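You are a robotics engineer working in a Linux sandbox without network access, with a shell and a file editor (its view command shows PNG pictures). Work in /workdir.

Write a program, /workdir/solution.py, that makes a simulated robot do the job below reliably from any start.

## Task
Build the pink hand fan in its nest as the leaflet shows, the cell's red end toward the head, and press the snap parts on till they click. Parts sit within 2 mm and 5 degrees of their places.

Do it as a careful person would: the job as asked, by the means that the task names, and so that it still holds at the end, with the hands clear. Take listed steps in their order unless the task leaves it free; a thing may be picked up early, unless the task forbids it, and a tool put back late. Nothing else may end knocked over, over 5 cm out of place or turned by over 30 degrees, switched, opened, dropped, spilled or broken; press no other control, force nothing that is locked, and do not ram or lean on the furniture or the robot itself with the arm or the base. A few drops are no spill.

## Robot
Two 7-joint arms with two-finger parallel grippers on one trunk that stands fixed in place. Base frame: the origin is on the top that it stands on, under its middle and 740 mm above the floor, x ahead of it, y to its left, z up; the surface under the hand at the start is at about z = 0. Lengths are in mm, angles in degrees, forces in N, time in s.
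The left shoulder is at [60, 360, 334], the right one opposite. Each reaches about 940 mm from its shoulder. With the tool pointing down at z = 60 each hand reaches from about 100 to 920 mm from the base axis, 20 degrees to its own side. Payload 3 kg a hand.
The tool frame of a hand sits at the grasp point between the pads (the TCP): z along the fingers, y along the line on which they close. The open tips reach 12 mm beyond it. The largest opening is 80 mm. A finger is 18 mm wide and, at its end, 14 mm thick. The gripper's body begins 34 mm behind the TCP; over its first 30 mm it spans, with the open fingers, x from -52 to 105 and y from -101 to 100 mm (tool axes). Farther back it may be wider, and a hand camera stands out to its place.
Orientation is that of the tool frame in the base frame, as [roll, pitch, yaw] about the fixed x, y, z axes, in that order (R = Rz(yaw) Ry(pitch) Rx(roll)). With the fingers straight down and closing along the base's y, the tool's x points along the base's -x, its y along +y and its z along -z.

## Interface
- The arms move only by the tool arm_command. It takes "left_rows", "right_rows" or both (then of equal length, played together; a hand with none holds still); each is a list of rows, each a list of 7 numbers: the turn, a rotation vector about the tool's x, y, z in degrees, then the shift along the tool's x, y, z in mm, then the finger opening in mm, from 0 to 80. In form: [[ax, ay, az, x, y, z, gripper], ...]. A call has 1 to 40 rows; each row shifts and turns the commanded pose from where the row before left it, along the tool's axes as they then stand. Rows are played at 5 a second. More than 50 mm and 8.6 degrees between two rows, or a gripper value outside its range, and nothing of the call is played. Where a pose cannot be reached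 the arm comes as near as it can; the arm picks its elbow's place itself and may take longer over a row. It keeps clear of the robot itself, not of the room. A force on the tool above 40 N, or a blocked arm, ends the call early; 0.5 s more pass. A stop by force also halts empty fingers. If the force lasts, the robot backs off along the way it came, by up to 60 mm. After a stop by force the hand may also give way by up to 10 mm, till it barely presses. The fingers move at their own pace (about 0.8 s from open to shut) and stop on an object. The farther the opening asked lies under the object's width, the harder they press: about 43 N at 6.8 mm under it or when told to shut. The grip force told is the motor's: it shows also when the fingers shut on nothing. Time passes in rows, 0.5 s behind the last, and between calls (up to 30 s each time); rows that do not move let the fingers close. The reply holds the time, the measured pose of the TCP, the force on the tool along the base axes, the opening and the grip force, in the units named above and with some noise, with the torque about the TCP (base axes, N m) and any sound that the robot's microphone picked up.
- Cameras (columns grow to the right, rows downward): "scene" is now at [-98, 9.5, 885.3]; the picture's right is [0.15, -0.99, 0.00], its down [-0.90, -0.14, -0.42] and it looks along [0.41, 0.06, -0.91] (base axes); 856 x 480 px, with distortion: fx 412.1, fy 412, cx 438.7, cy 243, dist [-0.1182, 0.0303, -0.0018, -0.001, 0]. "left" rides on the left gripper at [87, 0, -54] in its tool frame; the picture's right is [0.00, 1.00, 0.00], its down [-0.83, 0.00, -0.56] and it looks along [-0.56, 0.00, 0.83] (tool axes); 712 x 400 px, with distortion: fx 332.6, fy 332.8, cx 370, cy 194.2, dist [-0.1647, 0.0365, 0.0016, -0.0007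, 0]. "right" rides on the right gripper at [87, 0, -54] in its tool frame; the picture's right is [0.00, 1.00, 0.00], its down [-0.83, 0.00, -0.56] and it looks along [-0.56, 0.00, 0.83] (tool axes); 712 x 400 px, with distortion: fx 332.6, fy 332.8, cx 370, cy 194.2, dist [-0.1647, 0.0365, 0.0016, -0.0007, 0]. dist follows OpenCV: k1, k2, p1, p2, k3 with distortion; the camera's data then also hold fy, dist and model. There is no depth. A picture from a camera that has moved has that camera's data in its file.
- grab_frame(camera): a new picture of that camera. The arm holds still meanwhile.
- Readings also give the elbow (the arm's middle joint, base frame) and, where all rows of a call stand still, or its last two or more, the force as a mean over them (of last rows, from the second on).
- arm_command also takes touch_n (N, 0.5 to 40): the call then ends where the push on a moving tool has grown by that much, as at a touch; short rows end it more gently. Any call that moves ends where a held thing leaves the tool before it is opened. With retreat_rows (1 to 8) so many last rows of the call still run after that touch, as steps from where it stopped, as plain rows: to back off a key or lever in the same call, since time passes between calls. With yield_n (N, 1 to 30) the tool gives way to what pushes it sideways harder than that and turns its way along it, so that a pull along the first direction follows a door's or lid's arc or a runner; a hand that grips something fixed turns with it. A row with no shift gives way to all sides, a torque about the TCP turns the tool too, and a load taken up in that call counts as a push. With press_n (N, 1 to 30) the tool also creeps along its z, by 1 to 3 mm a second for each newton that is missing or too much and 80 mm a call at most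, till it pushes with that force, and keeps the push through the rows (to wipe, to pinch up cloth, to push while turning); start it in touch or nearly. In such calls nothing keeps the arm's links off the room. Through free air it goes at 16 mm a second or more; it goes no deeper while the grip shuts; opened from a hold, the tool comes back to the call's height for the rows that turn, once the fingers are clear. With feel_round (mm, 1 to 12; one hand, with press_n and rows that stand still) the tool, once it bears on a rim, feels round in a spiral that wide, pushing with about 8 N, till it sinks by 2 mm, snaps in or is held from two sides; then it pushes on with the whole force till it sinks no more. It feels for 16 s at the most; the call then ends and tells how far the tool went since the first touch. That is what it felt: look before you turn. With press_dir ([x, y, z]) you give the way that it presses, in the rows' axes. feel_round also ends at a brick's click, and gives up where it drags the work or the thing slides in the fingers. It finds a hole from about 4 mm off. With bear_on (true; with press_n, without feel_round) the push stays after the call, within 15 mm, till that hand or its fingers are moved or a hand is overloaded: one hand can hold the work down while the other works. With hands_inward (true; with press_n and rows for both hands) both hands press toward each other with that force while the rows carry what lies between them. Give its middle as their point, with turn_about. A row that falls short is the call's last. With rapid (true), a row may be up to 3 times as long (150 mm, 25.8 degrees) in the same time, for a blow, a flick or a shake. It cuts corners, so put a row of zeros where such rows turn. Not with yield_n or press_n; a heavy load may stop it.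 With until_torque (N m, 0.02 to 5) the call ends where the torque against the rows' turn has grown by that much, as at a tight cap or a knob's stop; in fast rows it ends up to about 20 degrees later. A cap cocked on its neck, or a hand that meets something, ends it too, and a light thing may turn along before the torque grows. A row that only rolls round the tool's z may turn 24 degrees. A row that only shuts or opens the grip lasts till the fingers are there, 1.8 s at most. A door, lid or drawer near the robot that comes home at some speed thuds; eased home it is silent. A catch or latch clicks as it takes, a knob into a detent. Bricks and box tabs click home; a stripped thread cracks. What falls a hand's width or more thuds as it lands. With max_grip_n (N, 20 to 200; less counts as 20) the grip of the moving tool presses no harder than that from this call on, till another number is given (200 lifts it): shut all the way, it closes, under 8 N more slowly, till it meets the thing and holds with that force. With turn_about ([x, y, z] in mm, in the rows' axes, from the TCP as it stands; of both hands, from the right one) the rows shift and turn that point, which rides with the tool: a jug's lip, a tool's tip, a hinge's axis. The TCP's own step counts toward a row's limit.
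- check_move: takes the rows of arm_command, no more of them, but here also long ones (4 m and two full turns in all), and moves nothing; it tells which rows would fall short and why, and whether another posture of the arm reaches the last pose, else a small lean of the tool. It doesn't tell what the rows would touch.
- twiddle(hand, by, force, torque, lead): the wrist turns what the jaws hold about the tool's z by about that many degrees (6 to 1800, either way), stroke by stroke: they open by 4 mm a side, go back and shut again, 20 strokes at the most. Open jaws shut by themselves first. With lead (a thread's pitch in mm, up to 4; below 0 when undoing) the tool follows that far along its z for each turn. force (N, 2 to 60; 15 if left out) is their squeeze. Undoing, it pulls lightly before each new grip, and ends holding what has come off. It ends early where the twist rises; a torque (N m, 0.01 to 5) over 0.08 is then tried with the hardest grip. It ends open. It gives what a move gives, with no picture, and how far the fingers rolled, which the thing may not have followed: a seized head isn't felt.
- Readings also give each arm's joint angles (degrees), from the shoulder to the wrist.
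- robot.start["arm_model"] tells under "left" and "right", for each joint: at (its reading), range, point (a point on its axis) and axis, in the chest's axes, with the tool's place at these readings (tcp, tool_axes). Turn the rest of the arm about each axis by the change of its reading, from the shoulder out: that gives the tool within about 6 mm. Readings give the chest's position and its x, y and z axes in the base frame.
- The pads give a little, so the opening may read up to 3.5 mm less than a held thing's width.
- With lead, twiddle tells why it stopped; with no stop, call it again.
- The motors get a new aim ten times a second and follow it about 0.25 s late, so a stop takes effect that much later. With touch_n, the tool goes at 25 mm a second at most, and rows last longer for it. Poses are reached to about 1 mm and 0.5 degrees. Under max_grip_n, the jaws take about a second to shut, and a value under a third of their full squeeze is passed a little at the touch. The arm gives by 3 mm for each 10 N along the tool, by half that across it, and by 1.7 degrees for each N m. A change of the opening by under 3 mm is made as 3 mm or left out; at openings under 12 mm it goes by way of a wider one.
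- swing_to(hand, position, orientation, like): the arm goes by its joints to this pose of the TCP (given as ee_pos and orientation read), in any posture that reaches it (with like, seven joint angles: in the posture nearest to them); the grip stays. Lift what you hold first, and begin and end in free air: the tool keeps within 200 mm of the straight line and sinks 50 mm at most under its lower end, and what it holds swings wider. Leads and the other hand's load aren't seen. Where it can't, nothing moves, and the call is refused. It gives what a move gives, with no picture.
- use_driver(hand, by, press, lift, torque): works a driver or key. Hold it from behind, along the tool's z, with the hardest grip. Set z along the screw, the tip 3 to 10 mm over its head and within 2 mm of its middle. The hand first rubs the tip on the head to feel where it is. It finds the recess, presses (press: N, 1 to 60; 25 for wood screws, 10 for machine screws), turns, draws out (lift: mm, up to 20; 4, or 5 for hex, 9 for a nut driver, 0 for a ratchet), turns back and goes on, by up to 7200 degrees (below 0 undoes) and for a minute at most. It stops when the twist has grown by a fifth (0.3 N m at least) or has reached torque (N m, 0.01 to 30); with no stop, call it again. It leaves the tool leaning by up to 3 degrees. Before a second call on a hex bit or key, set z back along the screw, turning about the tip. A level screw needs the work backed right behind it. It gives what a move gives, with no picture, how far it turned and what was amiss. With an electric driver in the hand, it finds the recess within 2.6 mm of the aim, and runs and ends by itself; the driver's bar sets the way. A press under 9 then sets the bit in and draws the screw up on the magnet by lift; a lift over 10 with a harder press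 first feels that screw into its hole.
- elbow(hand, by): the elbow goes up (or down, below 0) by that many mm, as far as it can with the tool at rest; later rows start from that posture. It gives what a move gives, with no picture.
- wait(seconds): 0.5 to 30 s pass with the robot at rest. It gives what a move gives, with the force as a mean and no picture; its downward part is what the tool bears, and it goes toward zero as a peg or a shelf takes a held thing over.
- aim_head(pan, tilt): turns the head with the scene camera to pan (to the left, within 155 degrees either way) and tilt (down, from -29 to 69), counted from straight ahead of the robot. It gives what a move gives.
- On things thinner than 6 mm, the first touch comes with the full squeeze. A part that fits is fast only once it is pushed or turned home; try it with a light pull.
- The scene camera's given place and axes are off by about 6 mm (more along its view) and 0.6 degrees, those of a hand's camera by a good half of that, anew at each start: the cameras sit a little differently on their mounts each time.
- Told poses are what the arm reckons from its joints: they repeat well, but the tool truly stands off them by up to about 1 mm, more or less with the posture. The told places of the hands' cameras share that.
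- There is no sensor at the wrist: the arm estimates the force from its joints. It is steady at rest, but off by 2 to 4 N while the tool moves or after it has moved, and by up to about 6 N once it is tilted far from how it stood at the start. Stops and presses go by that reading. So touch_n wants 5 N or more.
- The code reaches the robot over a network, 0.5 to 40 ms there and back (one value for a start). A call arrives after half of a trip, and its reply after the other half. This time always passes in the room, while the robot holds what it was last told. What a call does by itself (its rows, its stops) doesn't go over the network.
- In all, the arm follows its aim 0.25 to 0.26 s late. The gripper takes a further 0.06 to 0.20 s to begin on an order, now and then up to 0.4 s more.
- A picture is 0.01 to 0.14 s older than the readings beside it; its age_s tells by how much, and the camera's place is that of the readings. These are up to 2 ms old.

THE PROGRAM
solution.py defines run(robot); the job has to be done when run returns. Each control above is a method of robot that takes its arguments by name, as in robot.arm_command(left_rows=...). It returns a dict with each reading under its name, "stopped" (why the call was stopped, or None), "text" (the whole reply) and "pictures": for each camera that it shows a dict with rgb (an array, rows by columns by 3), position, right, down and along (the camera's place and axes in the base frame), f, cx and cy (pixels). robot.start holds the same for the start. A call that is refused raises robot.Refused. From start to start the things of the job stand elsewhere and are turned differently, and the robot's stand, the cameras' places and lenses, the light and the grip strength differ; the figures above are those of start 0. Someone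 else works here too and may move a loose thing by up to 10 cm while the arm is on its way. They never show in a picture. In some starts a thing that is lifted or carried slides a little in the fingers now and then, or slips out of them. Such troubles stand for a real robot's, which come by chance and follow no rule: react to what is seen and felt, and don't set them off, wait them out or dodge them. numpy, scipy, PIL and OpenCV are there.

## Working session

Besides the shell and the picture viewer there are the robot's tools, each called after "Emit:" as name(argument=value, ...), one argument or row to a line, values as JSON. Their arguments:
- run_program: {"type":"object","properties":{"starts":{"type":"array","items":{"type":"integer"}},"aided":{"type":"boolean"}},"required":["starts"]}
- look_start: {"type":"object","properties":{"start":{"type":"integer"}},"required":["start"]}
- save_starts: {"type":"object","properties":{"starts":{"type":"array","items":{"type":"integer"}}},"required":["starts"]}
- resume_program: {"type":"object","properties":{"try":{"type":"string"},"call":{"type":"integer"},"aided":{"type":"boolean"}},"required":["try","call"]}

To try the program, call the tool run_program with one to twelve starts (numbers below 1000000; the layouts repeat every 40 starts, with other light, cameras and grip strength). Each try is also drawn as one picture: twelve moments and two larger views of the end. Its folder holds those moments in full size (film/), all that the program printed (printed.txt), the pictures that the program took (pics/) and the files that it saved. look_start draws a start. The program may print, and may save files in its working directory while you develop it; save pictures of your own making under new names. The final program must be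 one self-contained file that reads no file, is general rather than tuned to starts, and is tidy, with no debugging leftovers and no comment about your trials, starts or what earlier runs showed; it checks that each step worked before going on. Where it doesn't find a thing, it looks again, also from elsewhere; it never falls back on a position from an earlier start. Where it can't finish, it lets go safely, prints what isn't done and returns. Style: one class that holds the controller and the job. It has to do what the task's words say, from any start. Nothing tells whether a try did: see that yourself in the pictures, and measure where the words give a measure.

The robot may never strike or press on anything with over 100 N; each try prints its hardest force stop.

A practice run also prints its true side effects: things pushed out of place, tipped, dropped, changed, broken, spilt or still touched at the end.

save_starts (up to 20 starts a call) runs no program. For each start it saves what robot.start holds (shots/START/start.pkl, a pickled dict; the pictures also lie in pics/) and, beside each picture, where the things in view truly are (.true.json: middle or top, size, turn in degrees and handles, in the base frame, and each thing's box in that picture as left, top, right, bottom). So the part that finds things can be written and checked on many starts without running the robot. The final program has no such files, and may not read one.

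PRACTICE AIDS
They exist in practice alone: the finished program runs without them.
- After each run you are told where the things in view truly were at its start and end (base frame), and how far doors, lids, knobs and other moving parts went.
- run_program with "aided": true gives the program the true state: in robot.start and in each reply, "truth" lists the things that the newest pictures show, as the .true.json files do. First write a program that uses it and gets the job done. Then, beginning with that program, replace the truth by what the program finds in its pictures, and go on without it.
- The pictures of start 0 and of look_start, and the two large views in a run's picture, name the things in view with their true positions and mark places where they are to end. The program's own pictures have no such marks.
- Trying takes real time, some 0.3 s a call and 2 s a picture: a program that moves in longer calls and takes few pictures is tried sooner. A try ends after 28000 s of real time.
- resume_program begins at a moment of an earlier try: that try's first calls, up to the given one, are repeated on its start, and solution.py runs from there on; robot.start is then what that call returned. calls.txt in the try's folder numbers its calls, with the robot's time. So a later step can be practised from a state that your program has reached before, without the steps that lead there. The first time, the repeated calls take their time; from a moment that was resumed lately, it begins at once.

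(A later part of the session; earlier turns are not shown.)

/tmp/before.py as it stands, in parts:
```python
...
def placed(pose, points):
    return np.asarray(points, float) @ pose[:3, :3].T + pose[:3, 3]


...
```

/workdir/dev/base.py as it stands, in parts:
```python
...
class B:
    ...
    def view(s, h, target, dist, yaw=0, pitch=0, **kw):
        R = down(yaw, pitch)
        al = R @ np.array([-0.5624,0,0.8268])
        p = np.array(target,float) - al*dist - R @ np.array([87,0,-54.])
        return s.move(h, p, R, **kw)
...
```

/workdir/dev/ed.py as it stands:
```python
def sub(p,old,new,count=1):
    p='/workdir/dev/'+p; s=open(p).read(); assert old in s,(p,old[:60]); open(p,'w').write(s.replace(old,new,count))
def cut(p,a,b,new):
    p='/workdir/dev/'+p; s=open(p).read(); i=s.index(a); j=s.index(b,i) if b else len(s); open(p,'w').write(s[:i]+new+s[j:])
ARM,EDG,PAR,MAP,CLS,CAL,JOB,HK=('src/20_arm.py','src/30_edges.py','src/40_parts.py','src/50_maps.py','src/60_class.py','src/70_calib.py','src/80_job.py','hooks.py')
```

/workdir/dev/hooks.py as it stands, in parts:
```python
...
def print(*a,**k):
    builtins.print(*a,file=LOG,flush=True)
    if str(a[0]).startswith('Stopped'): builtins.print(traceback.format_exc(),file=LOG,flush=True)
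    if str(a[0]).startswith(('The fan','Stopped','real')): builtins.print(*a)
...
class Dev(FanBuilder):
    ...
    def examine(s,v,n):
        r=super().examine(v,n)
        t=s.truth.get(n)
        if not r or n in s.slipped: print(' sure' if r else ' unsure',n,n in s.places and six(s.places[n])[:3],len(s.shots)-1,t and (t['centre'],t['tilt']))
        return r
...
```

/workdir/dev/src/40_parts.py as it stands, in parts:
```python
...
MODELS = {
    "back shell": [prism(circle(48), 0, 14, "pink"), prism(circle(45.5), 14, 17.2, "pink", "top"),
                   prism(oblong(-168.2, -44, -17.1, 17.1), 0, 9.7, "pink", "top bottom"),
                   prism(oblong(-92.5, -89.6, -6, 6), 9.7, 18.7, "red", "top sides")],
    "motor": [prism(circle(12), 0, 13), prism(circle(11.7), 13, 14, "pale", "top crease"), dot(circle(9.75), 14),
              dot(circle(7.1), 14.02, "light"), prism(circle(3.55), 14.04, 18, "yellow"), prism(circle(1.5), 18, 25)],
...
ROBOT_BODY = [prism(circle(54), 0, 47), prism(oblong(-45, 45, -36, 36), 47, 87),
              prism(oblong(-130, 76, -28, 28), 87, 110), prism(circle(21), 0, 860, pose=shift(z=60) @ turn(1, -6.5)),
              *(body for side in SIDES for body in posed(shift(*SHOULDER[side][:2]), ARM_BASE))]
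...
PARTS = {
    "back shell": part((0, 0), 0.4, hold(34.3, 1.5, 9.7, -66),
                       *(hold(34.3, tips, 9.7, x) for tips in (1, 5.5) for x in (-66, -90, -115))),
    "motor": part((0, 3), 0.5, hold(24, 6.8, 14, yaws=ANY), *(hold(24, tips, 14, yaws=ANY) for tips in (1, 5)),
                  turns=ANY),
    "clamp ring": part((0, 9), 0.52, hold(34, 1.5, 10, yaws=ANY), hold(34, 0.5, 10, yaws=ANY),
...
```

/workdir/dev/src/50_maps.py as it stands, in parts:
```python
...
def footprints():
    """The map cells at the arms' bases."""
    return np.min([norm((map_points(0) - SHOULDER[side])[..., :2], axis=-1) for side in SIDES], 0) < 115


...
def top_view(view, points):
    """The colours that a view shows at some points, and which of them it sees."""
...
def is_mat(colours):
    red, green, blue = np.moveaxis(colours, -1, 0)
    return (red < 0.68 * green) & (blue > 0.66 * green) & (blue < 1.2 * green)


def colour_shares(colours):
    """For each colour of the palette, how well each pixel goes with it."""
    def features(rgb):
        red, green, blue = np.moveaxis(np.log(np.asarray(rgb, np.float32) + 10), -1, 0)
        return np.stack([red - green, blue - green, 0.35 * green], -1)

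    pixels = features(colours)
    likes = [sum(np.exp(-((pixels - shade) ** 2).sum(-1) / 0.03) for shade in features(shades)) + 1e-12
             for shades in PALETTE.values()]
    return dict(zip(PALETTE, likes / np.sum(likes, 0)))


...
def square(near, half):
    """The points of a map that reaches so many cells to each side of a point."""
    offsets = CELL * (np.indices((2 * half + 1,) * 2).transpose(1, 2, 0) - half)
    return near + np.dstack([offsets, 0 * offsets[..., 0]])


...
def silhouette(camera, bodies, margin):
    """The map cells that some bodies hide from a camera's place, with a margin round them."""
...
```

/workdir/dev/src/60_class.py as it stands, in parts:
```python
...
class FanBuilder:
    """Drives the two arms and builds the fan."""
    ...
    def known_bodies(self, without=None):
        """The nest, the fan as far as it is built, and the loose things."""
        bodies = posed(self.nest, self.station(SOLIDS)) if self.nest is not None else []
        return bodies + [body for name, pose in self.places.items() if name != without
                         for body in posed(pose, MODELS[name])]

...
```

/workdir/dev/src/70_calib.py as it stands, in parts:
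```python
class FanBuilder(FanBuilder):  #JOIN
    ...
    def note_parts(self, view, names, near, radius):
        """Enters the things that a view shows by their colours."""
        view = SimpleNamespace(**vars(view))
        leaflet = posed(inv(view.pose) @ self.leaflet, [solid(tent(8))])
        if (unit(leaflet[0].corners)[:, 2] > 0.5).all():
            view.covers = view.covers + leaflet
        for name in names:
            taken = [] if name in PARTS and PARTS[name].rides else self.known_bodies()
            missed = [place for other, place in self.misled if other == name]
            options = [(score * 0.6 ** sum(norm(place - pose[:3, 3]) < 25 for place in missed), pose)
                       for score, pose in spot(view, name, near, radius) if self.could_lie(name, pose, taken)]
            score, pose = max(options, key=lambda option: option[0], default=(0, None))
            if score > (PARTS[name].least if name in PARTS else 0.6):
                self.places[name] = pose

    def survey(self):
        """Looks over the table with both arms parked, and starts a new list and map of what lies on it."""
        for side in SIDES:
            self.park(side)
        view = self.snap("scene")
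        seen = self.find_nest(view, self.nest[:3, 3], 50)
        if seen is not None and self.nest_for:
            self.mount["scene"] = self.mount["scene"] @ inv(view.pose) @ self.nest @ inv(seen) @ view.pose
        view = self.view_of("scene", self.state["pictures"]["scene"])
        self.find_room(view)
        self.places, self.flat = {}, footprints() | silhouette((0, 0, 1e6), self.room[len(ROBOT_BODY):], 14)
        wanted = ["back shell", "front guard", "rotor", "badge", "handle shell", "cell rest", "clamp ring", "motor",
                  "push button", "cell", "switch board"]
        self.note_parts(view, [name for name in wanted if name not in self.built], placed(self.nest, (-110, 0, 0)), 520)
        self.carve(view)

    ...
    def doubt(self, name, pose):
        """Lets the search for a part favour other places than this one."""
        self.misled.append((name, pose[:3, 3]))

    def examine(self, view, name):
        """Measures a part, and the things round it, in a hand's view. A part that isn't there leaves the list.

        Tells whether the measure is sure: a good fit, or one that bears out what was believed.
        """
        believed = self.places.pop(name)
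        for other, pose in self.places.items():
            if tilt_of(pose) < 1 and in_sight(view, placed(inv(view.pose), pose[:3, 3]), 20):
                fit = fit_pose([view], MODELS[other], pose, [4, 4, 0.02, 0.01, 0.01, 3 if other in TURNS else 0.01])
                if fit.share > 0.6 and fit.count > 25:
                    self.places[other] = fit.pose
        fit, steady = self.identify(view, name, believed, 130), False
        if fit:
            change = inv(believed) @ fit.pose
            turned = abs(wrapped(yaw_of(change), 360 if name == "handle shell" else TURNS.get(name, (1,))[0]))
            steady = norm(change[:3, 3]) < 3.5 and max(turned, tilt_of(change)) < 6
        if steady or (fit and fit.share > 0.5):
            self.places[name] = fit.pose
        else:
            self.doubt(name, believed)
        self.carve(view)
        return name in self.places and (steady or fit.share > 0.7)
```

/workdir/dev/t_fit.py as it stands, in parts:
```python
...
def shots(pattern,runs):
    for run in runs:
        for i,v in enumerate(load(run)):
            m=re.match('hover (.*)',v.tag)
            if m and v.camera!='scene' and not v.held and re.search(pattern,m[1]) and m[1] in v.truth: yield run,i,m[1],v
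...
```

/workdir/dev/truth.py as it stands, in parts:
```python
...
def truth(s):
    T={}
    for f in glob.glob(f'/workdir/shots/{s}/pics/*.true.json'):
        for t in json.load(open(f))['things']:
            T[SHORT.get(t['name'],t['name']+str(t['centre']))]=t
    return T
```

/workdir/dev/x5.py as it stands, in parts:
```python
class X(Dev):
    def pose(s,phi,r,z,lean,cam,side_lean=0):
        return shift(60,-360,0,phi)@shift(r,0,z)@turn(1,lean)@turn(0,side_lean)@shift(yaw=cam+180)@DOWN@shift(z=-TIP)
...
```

View /tmp/a.png

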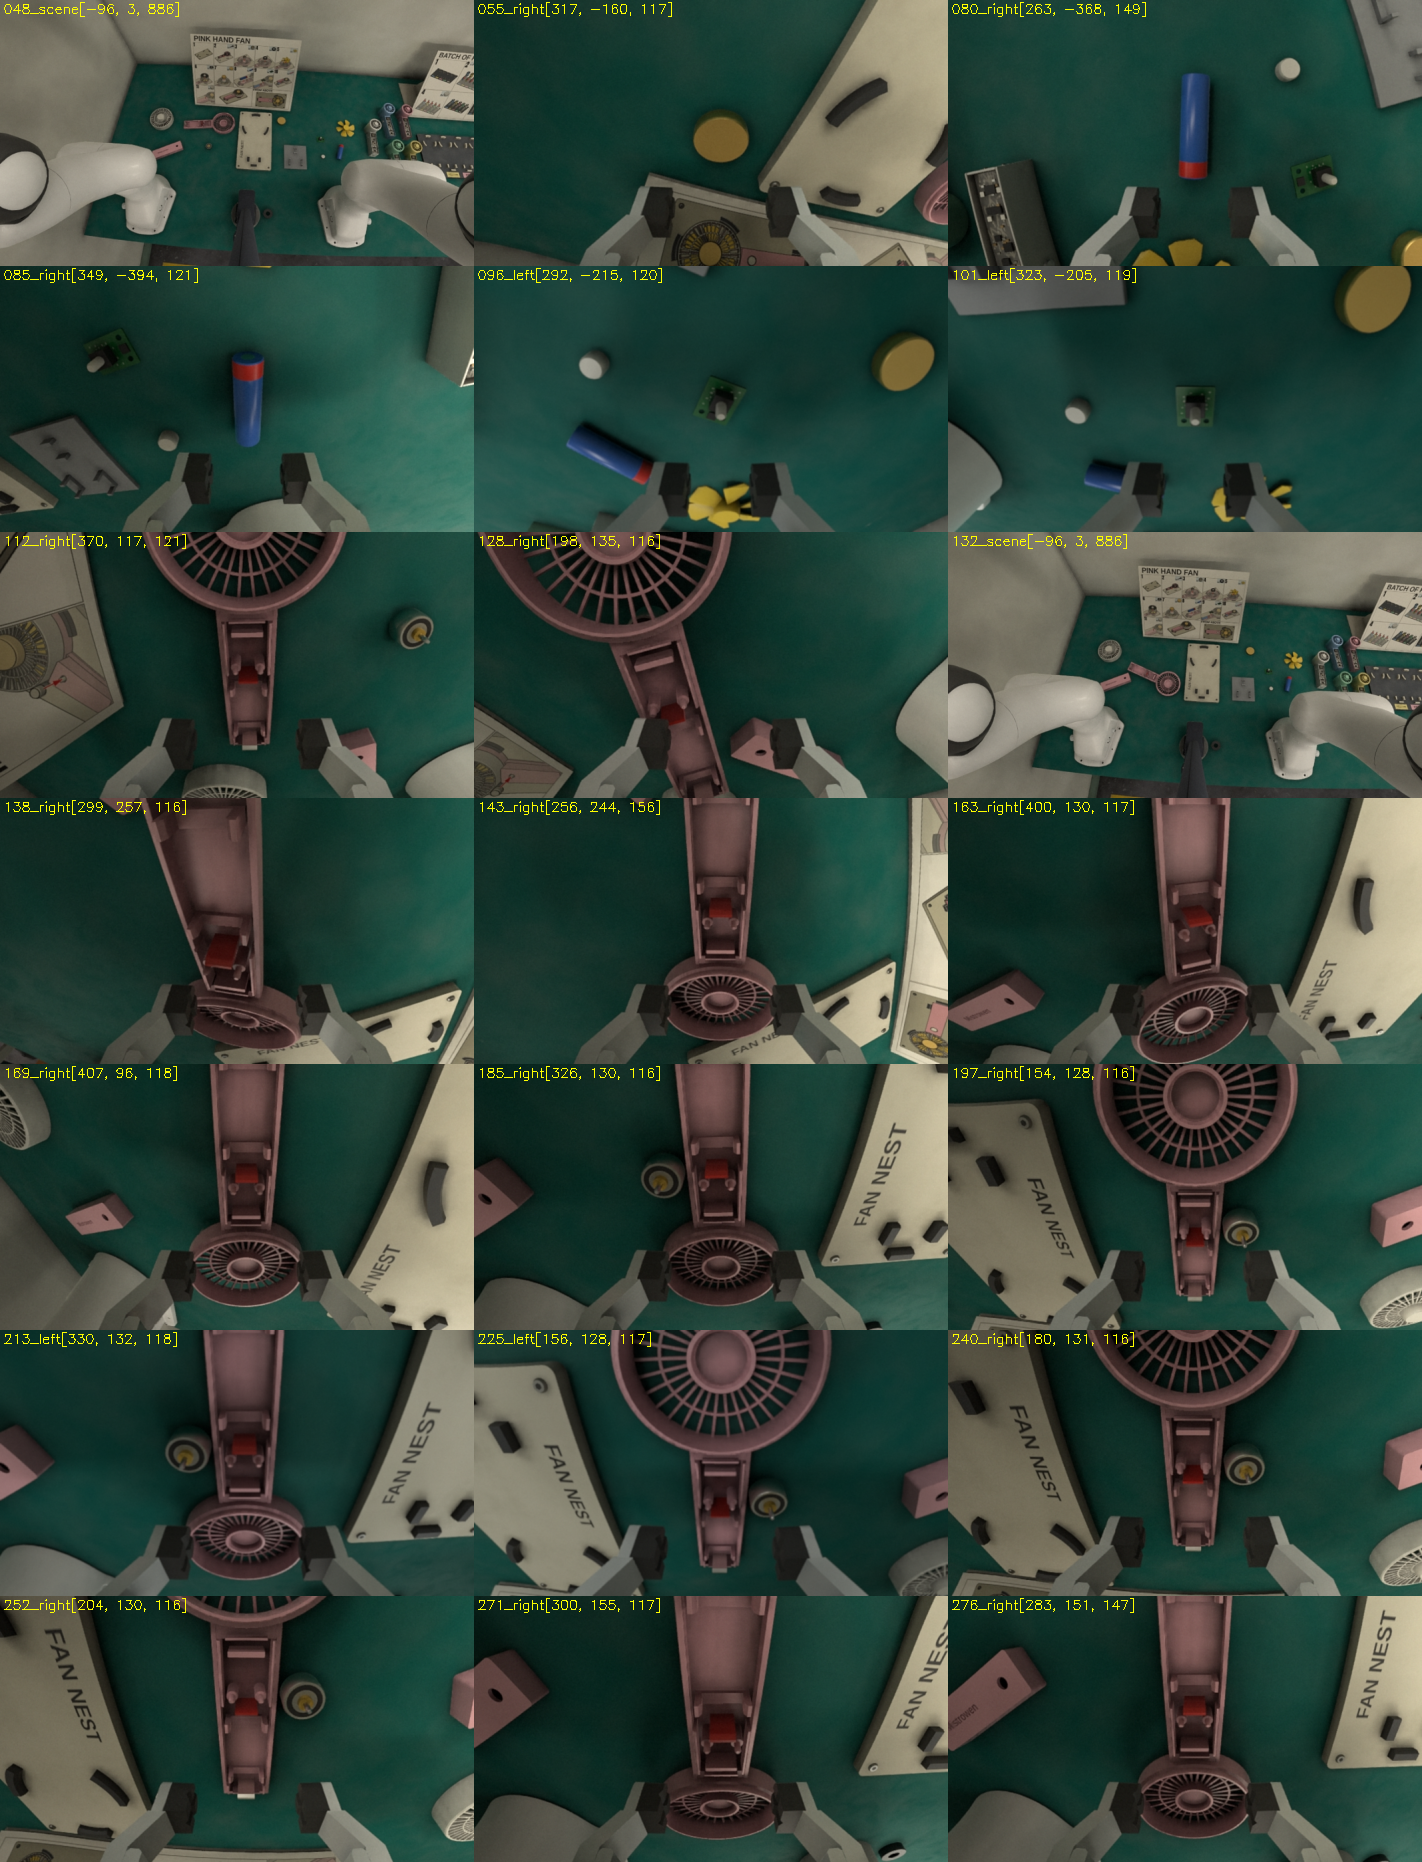

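```bash
cd /workdir
cat > /tmp/e.py <<'E'
from ed import *
sub(MAP,'''def colour_shares(colours):''','''def is_bare(view, pose):
    """Whether a view shows nothing but mat at a thing's place."""
    colours, seen = top_view(view, square(pose[:3, 3] * (1, 1, 0), 4))
    return (is_mat(colours) & seen).mean() > 0.85


def colour_shares(colours):''')
sub(CAL,'''        """Enters the things that a view shows by their colours."""''','''        """Enters the things that a view shows by their colours. One that may be hidden keeps its place."""''')
sub(CAL,'''            taken = [] if name in PARTS and PARTS[name].rides else self.known_bodies()
''','''            earlier = self.places.pop(name, None)
            taken = [] if name in PARTS and PARTS[name].rides else self.known_bodies()
''')
sub(CAL,'''                self.places[name] = pose

    def survey''','''                self.places[name] = pose
            elif earlier is not None and not is_bare(view, earlier):
                self.places[name] = earlier

    def survey''')
sub(CAL,'''and starts a new list and map of what lies on it."""''','''and renews the list and the map of what lies on it."""''')
sub(CAL,'''        self.places, self.flat = {}, footprints() | silhouette((0, 0, 1e6), self.room[len(ROBOT_BODY):], 14)
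''','''        self.places = {name: pose for name, pose in self.places.items() if not is_bare(view, pose)}
        self.flat = footprints() | silhouette((0, 0, 1e6), self.room[len(ROBOT_BODY):], 14)
''')
sub(CAL,'''        believed = self.places.pop(name)
        for other''','''        astray = [other for other in PARTS if other not in [*self.places, *self.built]]
        believed = self.places.pop(name)
        for other''')
sub(CAL,'''                    self.places[other] = fit.pose
''','''                    self.places[other] = fit.pose
                elif norm((pose - believed)[:2, 3]) < 130:
                    astray.append(other)
''')
sub(CAL,'''            self.doubt(name, believed)
        self.carve''','''            self.doubt(name, believed)
        self.note_parts(view, astray, believed[:3, 3] * (1, 1, 0), 130)
        self.carve''')
E
dev/ee; cat dev/t_fit.py | head -30; cat dev/t_map.py | head -20; cat dev/lib.py; ls runs/*/shots.pkl | wc -l; nproc
```

```text
from lib import *
import re
def shots(pattern,runs):
    for run in runs:
        for i,v in enumerate(load(run)):
            m=re.match('hover (.*)',v.tag)
            if m and v.camera!='scene' and not v.held and re.search(pattern,m[1]) and m[1] in v.truth: yield run,i,m[1],v
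if __name__=='__main__':
  runs=sorted(r.split('/')[-2] for k in sys.argv[2:] for r in glob.glob(f'/workdir/runs/{k}*/shots.pkl'))
  for run,i,name,v in shots(sys.argv[1],runs):
    b=FanBuilder.__new__(FanBuilder); b.nest=v.nest; b.fan=v.fan; b.built=v.built; b.places=dict(v.places); b.misled=[]; b.carve=lambda v:0; b.room=[]
    if name not in b.places: continue
    fits=[]; f0=b.fit_part
    def fp(*a): f=f0(*a); fits.append(f); return f
    b.fit_part=fp; t0=time.time(); ok=b.examine(v,name); t=v.truth[name]
    if ok:
        p=b.places[name]; mid=np.concatenate([x.corners for x in MODELS[name]]); c=placed(p,(mid.max(0)+mid.min(0))/2); f=[f for f in fits if f.pose is p or np.allclose(f.pose,p)][-1]
        e=c-t['centre']; bad=norm(e[:2])>3 or abs(e[2])>2
        print(run,i,name,'z',t['centre'][2],'tilt',t['tilt'],round(tilt_of(p)),'err',e.round(1),round(wrapped(yaw_of(p)-t['yaw']-90)) if name in TURNS else '',round(f.share,2),f.count,'%.1fs'%(time.time()-t0),'<<<<' if bad else '')
    else: print(run,i,name,'NOT FOUND',t['centre'],[(round(f.share,2),f.count) for f in fits])
from t_plan import *
def draw(b,x0=-60,x1=560,y0=-620,y1=120,sc=0.75,extra=()):
    im=np.full((int((x1-x0)*sc),int((y1-y0)*sc),3),255,'u1')
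    px=lambda p:np.c_[(y1-p[:,1])*sc,(x1-p[:,0])*sc]
    def poly(c,col,fillit=False):
        h=cv2.convexHull((px(c)*16).astype(np.int32)); cv2.polylines(im,[h],True,col,1,cv2.LINE_AA,4)
    for body in b.room: poly(body.corners,(150,150,150))
    for body in posed(b.nest,b.station(MODELS)): poly(body.corners,(0,120,0))
    for k,p in b.places.items():
        for body in posed(p,MODELS[k]): poly(body.corners,(200,0,0))
        q=px(p[None,:2,3])[0]; cv2.putText(im,NM[k],(int(q[0])+8,int(q[1])),0,.4,(0,0,200),1)
    for c,col in extra: poly(c,col)
    return im
if __name__=='__main__':
    ims=[]
    for s in map(int,sys.argv[1:]):
        b=mock(s); im=draw(b); cv2.putText(im,str(s),(5,20),0,.7,(0,0,0),2); ims.append(im)
    sheet(ims,3)
import glob,pickle,json,sys,time
for _f in sorted(glob.glob('/workdir/dev/src/*.py')): exec(compile(open(_f).read(),_f,'exec'))
exec(open('/workdir/dev/tools.py').read())
from truth import *
218
2
```

```bash
cd /workdir; cat > /tmp/e.py <<'E'
from ed import *
sub(CAL,'''            earlier = self.places.pop(name, None)
''','')
sub(CAL,'''            view.covers = view.covers + leaflet
        for name''','''            view.covers = view.covers + leaflet
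        earlier = {name: self.places.pop(name) for name in names if name in self.places}
        for name''')
sub(CAL,'''            elif earlier is not None and not is_bare(view, earlier):
                self.places[name] = earlier
''','''            elif name in earlier and not is_bare(view, earlier[name]):
                self.places[name] = earlier[name]
''')
sub(CAL,'''        self.places = {name: pose for name, pose in self.places.items() if not is_bare(view, pose)}
''','')
E
dev/ee
cat > dev/t_nb.py <<'E'
"""what examine does to the neighbours, on recorded hover shots"""
from t_fit import *
import multiprocessing as mp
def err(name,p,t):
    mid=np.concatenate([x.corners for x in MODELS[name]]); return norm((placed(p,(mid.max(0)+mid.min(0))/2)-t['centre'])[:2])
def one(run):
    out=[]
    for _,i,name,v in shots('.',[run]):
        if name not in v.places or not hasattr(v,'room'): continue
        b=FanBuilder.__new__(FanBuilder); b.nest=v.nest; b.fan=v.fan; b.built=v.built; b.places=dict(v.places); b.misled=[]; b.carve=lambda v:0; b.room=v.room; b.leaflet=v.leaflet; b.slipped=set()
        if 'drop' in sys.argv: b.places={name:v.places[name]}
        p0=v.places[name]; b.identify=lambda *a:SimpleNamespace(pose=p0,share=1,count=100)
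        asked=[]; n0=b.note_parts
        def note(view,names,*a): asked.extend(names); n0(view,names,*a)
        b.note_parts=note; t0=time.time(); b.examine(v,name); out.append((None,time.time()-t0,len(asked)))
        for o in asked:
            if o not in v.truth: continue
            e0=err(o,v.places[o],v.truth[o]) if o in v.places else None; e1=err(o,b.places[o],v.truth[o]) if o in b.places else None
            if 'drop' in sys.argv:
                if e1 is not None: out.append(('good' if e1<8 else f'{run} {i} at {name}: {o} FALSE {e1:.0f} {b.places[o][:2,3].round()}',0,0))
                elif norm(np.array(v.truth[o]['centre'][:2])-p0[:2,3])<60: out.append((f'{run} {i} at {name}: {o} missed',0,0))
            elif e0 is None or e1 is None or abs(e1-e0)>4: out.append((f'{run} {i} at {name}: {o} {e0 and round(e0)} -> {e1 and round(e1)}',0,0))
    return out
runs=sorted(r.split('/')[-2] for k in sys.argv[1:] for r in glob.glob(f'/workdir/runs/{k}*/shots.pkl'))
R=sum(mp.Pool(2).map(one,runs),[])
for l,_,_ in R:
    if l and l!='good': print(l)
print(sum(r[0] is None for r in R),'shots',np.mean([r[1:] for r in R if r[0] is None],0),sum(r[0]=='good' for r in R),'good')
E
cd dev; time python t_nb.py 047 042
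```

```text
042_start1018 11 at cell: clamp ring None -> 1
042_start1018 12 at cell: clamp ring None -> 1
042_start1018 13 at switch board: clamp ring None -> 1
042_start1018 14 at back shell: clamp ring None -> None
042_start1018 17 at motor: clamp ring None -> None
042_start1021 10 at switch board: cell None -> None
042_start1021 10 at switch board: handle shell None -> None
042_start1021 11 at switch board: cell None -> None
042_start1021 11 at switch board: handle shell None -> None
042_start1021 12 at back shell: cell None -> None
042_start1021 12 at back shell: handle shell None -> None
042_start1021 14 at back shell: cell None -> None
042_start1021 14 at back shell: handle shell None -> None
042_start1021 17 at motor: cell None -> None
042_start1021 17 at motor: handle shell None -> None
042_start1021 20 at clamp ring: cell None -> None
042_start1021 20 at clamp ring: handle shell None -> None
042_start1021 21 at clamp ring: cell None -> None
042_start1021 21 at clamp ring: handle shell None -> None
042_start1021 24 at rotor: cell None -> None
042_start1021 24 at rotor: handle shell None -> None
042_start1021 27 at front guard: cell None -> None
042_start1021 27 at front guard: handle shell None -> None
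042_start1021 30 at badge: cell None -> None
042_start1021 30 at badge: handle shell None -> None
042_start1054 11 at cell: clamp ring None -> None
042_start1054 11 at cell: switch board 6 -> 15
042_start1054 12 at switch board: clamp ring None -> None
042_start1054 13 at back shell: clamp ring None -> None
042_start1054 16 at motor: clamp ring None -> None
042_start1054 17 at motor: clamp ring None -> None
042_start1054 18 at motor: clamp ring None -> None
047_start1021 10 at switch board: cell None -> None
047_start1021 10 at switch board: handle shell None -> None
047_start1021 11 at switch board: cell None -> None
047_start1021 11 at switch board: handle shell None -> None
047_start1021 12 at back shell: cell None -> None
047_start1021 12 at back shell: handle shell None -> None
047_start1021 15 at motor: cell None -> None
047_start1021 15 at motor: handle shell None -> None
047_start1021 18 at clamp ring: cell None -> None
047_start1021 18 at clamp ring: handle shell None -> None
047_start1021 19 at clamp ring: cell None -> None
047_start1021 19 at clamp ring: handle shell None -> None
047_start1021 22 at rotor: cell None -> None
047_start1021 22 at rotor: handle shell None -> None
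047_start1021 25 at front guard: cell None -> None
047_start1021 25 at front guard: handle shell None -> None
047_start1021 28 at badge: cell None -> None
047_start1021 28 at badge: handle shell None -> None
047_start1054 11 at cell: clamp ring None -> None
047_start1054 11 at cell: switch board 6 -> 15
047_start1054 12 at switch board: clamp ring None -> None
047_start1054 13 at back shell: clamp ring None -> None
047_start1054 16 at motor: clamp ring None -> None
047_start1054 17 at motor: clamp ring None -> 2
047_start1054 18 at motor: clamp ring None -> 1
047_start1054 19 at motor: clamp ring None -> 1
047_start1054 20 at motor: clamp ring None -> 1
047_start1054 21 at motor: clamp ring None -> 1
047_start1054 22 at motor: clamp ring None -> 1
047_start141 10 at switch board: cell None -> None
047_start141 10 at switch board: handle shell None -> None
047_start141 11 at switch board: cell None -> None
047_start141 11 at switch board: handle shell None -> None
047_start141 12 at back shell: cell None -> None
047_start141 12 at back shell: handle shell None -> None
047_start141 13 at back shell: cell None -> None
047_start141 13 at back shell: handle shell None -> None
047_start141 14 at back shell: cell None -> None
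047_start141 14 at back shell: handle shell None -> None
047_start141 17 at motor: cell None -> None
047_start141 17 at motor: handle shell None -> None
047_start141 20 at clamp ring: cell None -> None
047_start141 20 at clamp ring: handle shell None -> None
047_start141 21 at clamp ring: cell None -> None
047_start141 21 at clamp ring: handle shell None -> None
047_start141 24 at rotor: cell None -> None
047_start141 24 at rotor: handle shell None -> None
047_start141 27 at front guard: cell None -> None
047_start141 27 at front guard: handle shell None -> None
047_start141 29 at front guard: cell None -> None
047_start141 29 at front guard: handle shell None -> None
047_start141 32 at badge: cell None -> None
047_start141 32 at badge: handle shell None -> None
047_start141 33 at badge: cell None -> None
047_start141 33 at badge: handle shell None -> None
047_start2030 11 at cell: motor None -> None
047_start2030 12 at switch board: motor None -> None
047_start2030 13 at back shell: motor None -> None
047_start2030 27 at rotor: switch board 6 -> 1
378 shots [0.06 0.41] 0 good
real	0m17.720s
user	0m19.938s
sys	0m2.235s
```

```bash
cd /workdir/dev; sed -i 's/elif e0 is None or e1 is None or abs(e1-e0)>4:/elif (e0 is None)!=(e1 is None) or (e0 is not None and abs(e1-e0)>4):/' t_nb.py; time python t_nb.py 047 drop; time python t_nb.py 043 041 038 037 036
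```

```text
047_start1021 39 at cell: switch board FALSE 10 [390. 152.]
047_start1022 13 at switch board: badge missed
047_start1054 11 at cell: switch board FALSE 15 [ 397. -158.]
047_start1054 12 at switch board: clamp ring missed
047_start1054 16 at motor: switch board FALSE 10 [ 187. -148.]
047_start1054 19 at motor: cell FALSE 18 [448. -80.]
047_start1054 20 at motor: cell FALSE 17 [450. -82.]
047_start1054 21 at motor: cell FALSE 12 [446. -86.]
047_start1054 22 at motor: cell FALSE 9 [444. -88.]
047_start125 27 at rotor: push button missed
047_start125 28 at rotor: push button missed
047_start141 10 at switch board: back shell FALSE 16 [358. 536.]
047_start2030 12 at switch board: rotor missed
047_start217 12 at cell: back shell FALSE 8 [282. 222.]
047_start217 21 at clamp ring: cell FALSE 9 [ 348. -125.]
047_start217 24 at rotor: cell FALSE 14 [ 353. -126.]
047_start264 30 at badge: switch board FALSE 9 [ 304. -254.]
209 shots [0.6  5.44] 80 good
036_start269 12 at cell: switch board 5 -> 10
036_start271 11 at cell: switch board 1 -> 9
036_start272 12 at cell: switch board 7 -> 1
036_start272 13 at cell: switch board 7 -> 2
037_start267 10 at back shell: handle shell None -> 2
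038_start294 11 at cell: switch board 2 -> 14
038_start294 12 at switch board: clamp ring None -> 1
041_start1006 21 at rotor: cell None -> 17
041_start1018 11 at cell: clamp ring None -> 1
041_start1018 12 at cell: clamp ring None -> 1
041_start1018 13 at switch board: clamp ring None -> 1
043_start1060 18 at motor: clamp ring 82 -> 1
043_start1070 28 at rotor: switch board 7 -> 1
906 shots [0.05 0.28] 0 good
real	1m7.879s
user	1m43.346s
sys	0m1.024s

real	0m30.518s
user	0m35.006s
sys	0m4.671s
```

```bash
cd /workdir; (cd dev; python t_top.py quiet > /tmp/top_before.txt 2>&1; tail -30 /tmp/top_before.txt); cat dev/t_top.py; grep -n "def clearance" -A14 dev/src/10_geom.py
```

```text
BAD 292 241 45 badge tilt 180 yaw 78 got 0 head 46 err [-2.9  3.3  3.8] 1.00 74
BAD 319 249 36 badge tilt 180 yaw -12 got 0 head -177 err [-4.8  0.   2.4] 1.00 74
BAD 321 249 38 badge tilt 180 yaw -12 got 0 head -12 err [ 1.  -0.7  0.1] 0.72 53
BAD 323 249 40 badge tilt 180 yaw -80 got 0 head 18 err [4.3 4.  2.2] 1.00 74
BAD 324 249 41 badge tilt 180 yaw 56 got 0 head 179 err [-4.7  0.6  2.8] 1.00 74
BAD 325 249 44 badge tilt 180 yaw -102 got 0 head 108 err [-4.2 -0.4  3.4] 1.00 74
BAD 327 249 46 badge tilt 180 yaw -102 got 0 head 7 err [ 0.6 -1.1  0.1] 0.65 48
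BAD 283 241 16 clamp ring tilt 180 yaw 69 got 10 head -179 err [ 1.6  0.2 -3.9] 0.61 73
BAD 315 249 21 clamp ring tilt 180 yaw 74 got 0 head -22 err [ 0.4 -0.1  0. ] 0.55 56
BAD 316 249 22 clamp ring tilt 90 NOT FOUND
BAD 330 252 22 clamp ring tilt 180 yaw -64 got 1 head 71 err [-0.   0.4  2.8] 0.55 66
BAD 335 252 29 clamp ring tilt 180 yaw -66 got 0 head -152 err [1.6 1.  0. ] 0.45 41
BAD 350 262 22 clamp ring tilt 180 yaw -122 got 0 head -61 err [ 1.  -0.3  0. ] 0.78 70
BAD 191 240 59 handle shell tilt 0 yaw -19 got 1 head 49 err [-14.  -41.4   3.1] 0.49 44
BAD 212 243 97 handle shell tilt 0 yaw 0 got 16 head -1 err [-0.1 21.1 -4.4] 0.61 49
BAD 234 249 70 handle shell tilt 0 yaw 180 got 6 head -4 err [-0.5 -1.5  4.3] 0.73 52
BAD 276 262 68 handle shell tilt 90 yaw 135 got 90 head 159 err [-17.4 -14.2   1.2] 0.84 52
BAD 280 262 72 handle shell tilt 90 yaw 135 got 90 head 111 err [-20.3 -21.2   1.5] 0.91 50
BAD 295 241 61 handle shell tilt 90 yaw -44 got 90 head -74 err [-11.3 -13.1   0.8] 0.82 51
BAD 298 241 64 handle shell tilt 90 yaw 135 got 90 head -66 err [-18.2 -20.7   1.1] 0.89 48
BAD 337 256 99 handle shell tilt 90 yaw 45 got 90 head -163 err [-15.8  14.2  -9.5] 0.67 43
BAD 338 256 100 handle shell tilt 90 yaw 45 got 90 head -71 err [-29.5   3.3  -9.7] 0.63 36
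BAD 339 256 101 handle shell tilt 90 yaw 45 got 90 head 126 err [-21.  -13.4  -9.9] 0.67 36
BAD 340 256 102 handle shell tilt 90 yaw 45 got 90 head -162 err [-16.   14.2  -9.6] 0.68 42
BAD 228 249 17 motor tilt 90 yaw 51 got 90 head -152 err [45.2 57.2  0.2] 0.59 30
BAD 306 243 16 motor tilt 90 yaw 45 got 90 head 135 err [-7.   7.9 -0.6] 0.63 35
BAD 301 241 70 push button tilt 180 yaw 170 got 27 head -145 err [1.4 2.1 1.8] 0.78 38
BAD 303 241 72 push button tilt 180 yaw 170 got 29 head -141 err [-1.6 -0.9  0.2] 0.75 36
BAD 177 236 39 switch board tilt 2 NOT FOUND
351 shots 30 bad 1.201267394584808
"""identify on the labelled shots: t_top.py [only] [NAME]"""
from lib import *
import multiprocessing as mp
V=pickle.load(open('/workdir/keep/top.pkl','rb'))
def one(k):
    v=SimpleNamespace(**{**V[k],'rgb':V[k]['rgb'].astype('f4')}); name,t=v.name,v.t
    b=FanBuilder.__new__(FanBuilder); b.nest=v.nest; b.fan=v.fan; b.built=v.built; b.misled=[]; b.carve=lambda v:0; b.room=[]; b.slipped={name}
    rng=np.random.default_rng(k); bel=shift(*np.array(t['centre'][:2])+rng.normal(0,10,2),0,rng.uniform(0,360)); b.places={name:bel}
    t0=time.time(); f=b.identify(v,name,bel,130)
    if f:
        mid=np.concatenate([x.corners for x in MODELS[name]]); e=placed(f.pose,(mid.max(0)+mid.min(0))/2)-t['centre']
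        bad=norm(e)>(7 if name=='switch board' and t['tilt'] else 4) or abs(tilt_of(f.pose)-t['tilt'])>15
        return (bad,t['tilt']>60,f"{k} {v.run[-3:]} {v.i} {name} tilt {t['tilt']} yaw {t['yaw']:.0f} got {tilt_of(f.pose):.0f} head {bearing(f.pose[:3,2]):.0f} err {e.round(1)} {f.share:.2f} {f.count}",time.time()-t0)
    return (True,t['tilt']>60,f"{k} {v.run[-3:]} {v.i} {name} tilt {t['tilt']} NOT FOUND",time.time()-t0)
if __name__=='__main__':
    K=[k for k,v in enumerate(V) if ('only' not in sys.argv or v['t']['tilt']>60) and all(a in v['name'] for a in sys.argv[1:] if a not in('only','quiet'))]
    R=mp.Pool(2).map(one,K,1)
    for bad,top,l,_ in sorted(R,key=lambda r:r[2].split(None,3)[3][:12]):
        if bad or (top and 'quiet' not in sys.argv): print('BAD' if bad else 'ok ',l)
    print(len(R),'shots',sum(r[0] for r in R),'bad',np.mean([r[3] for r in R]))
```

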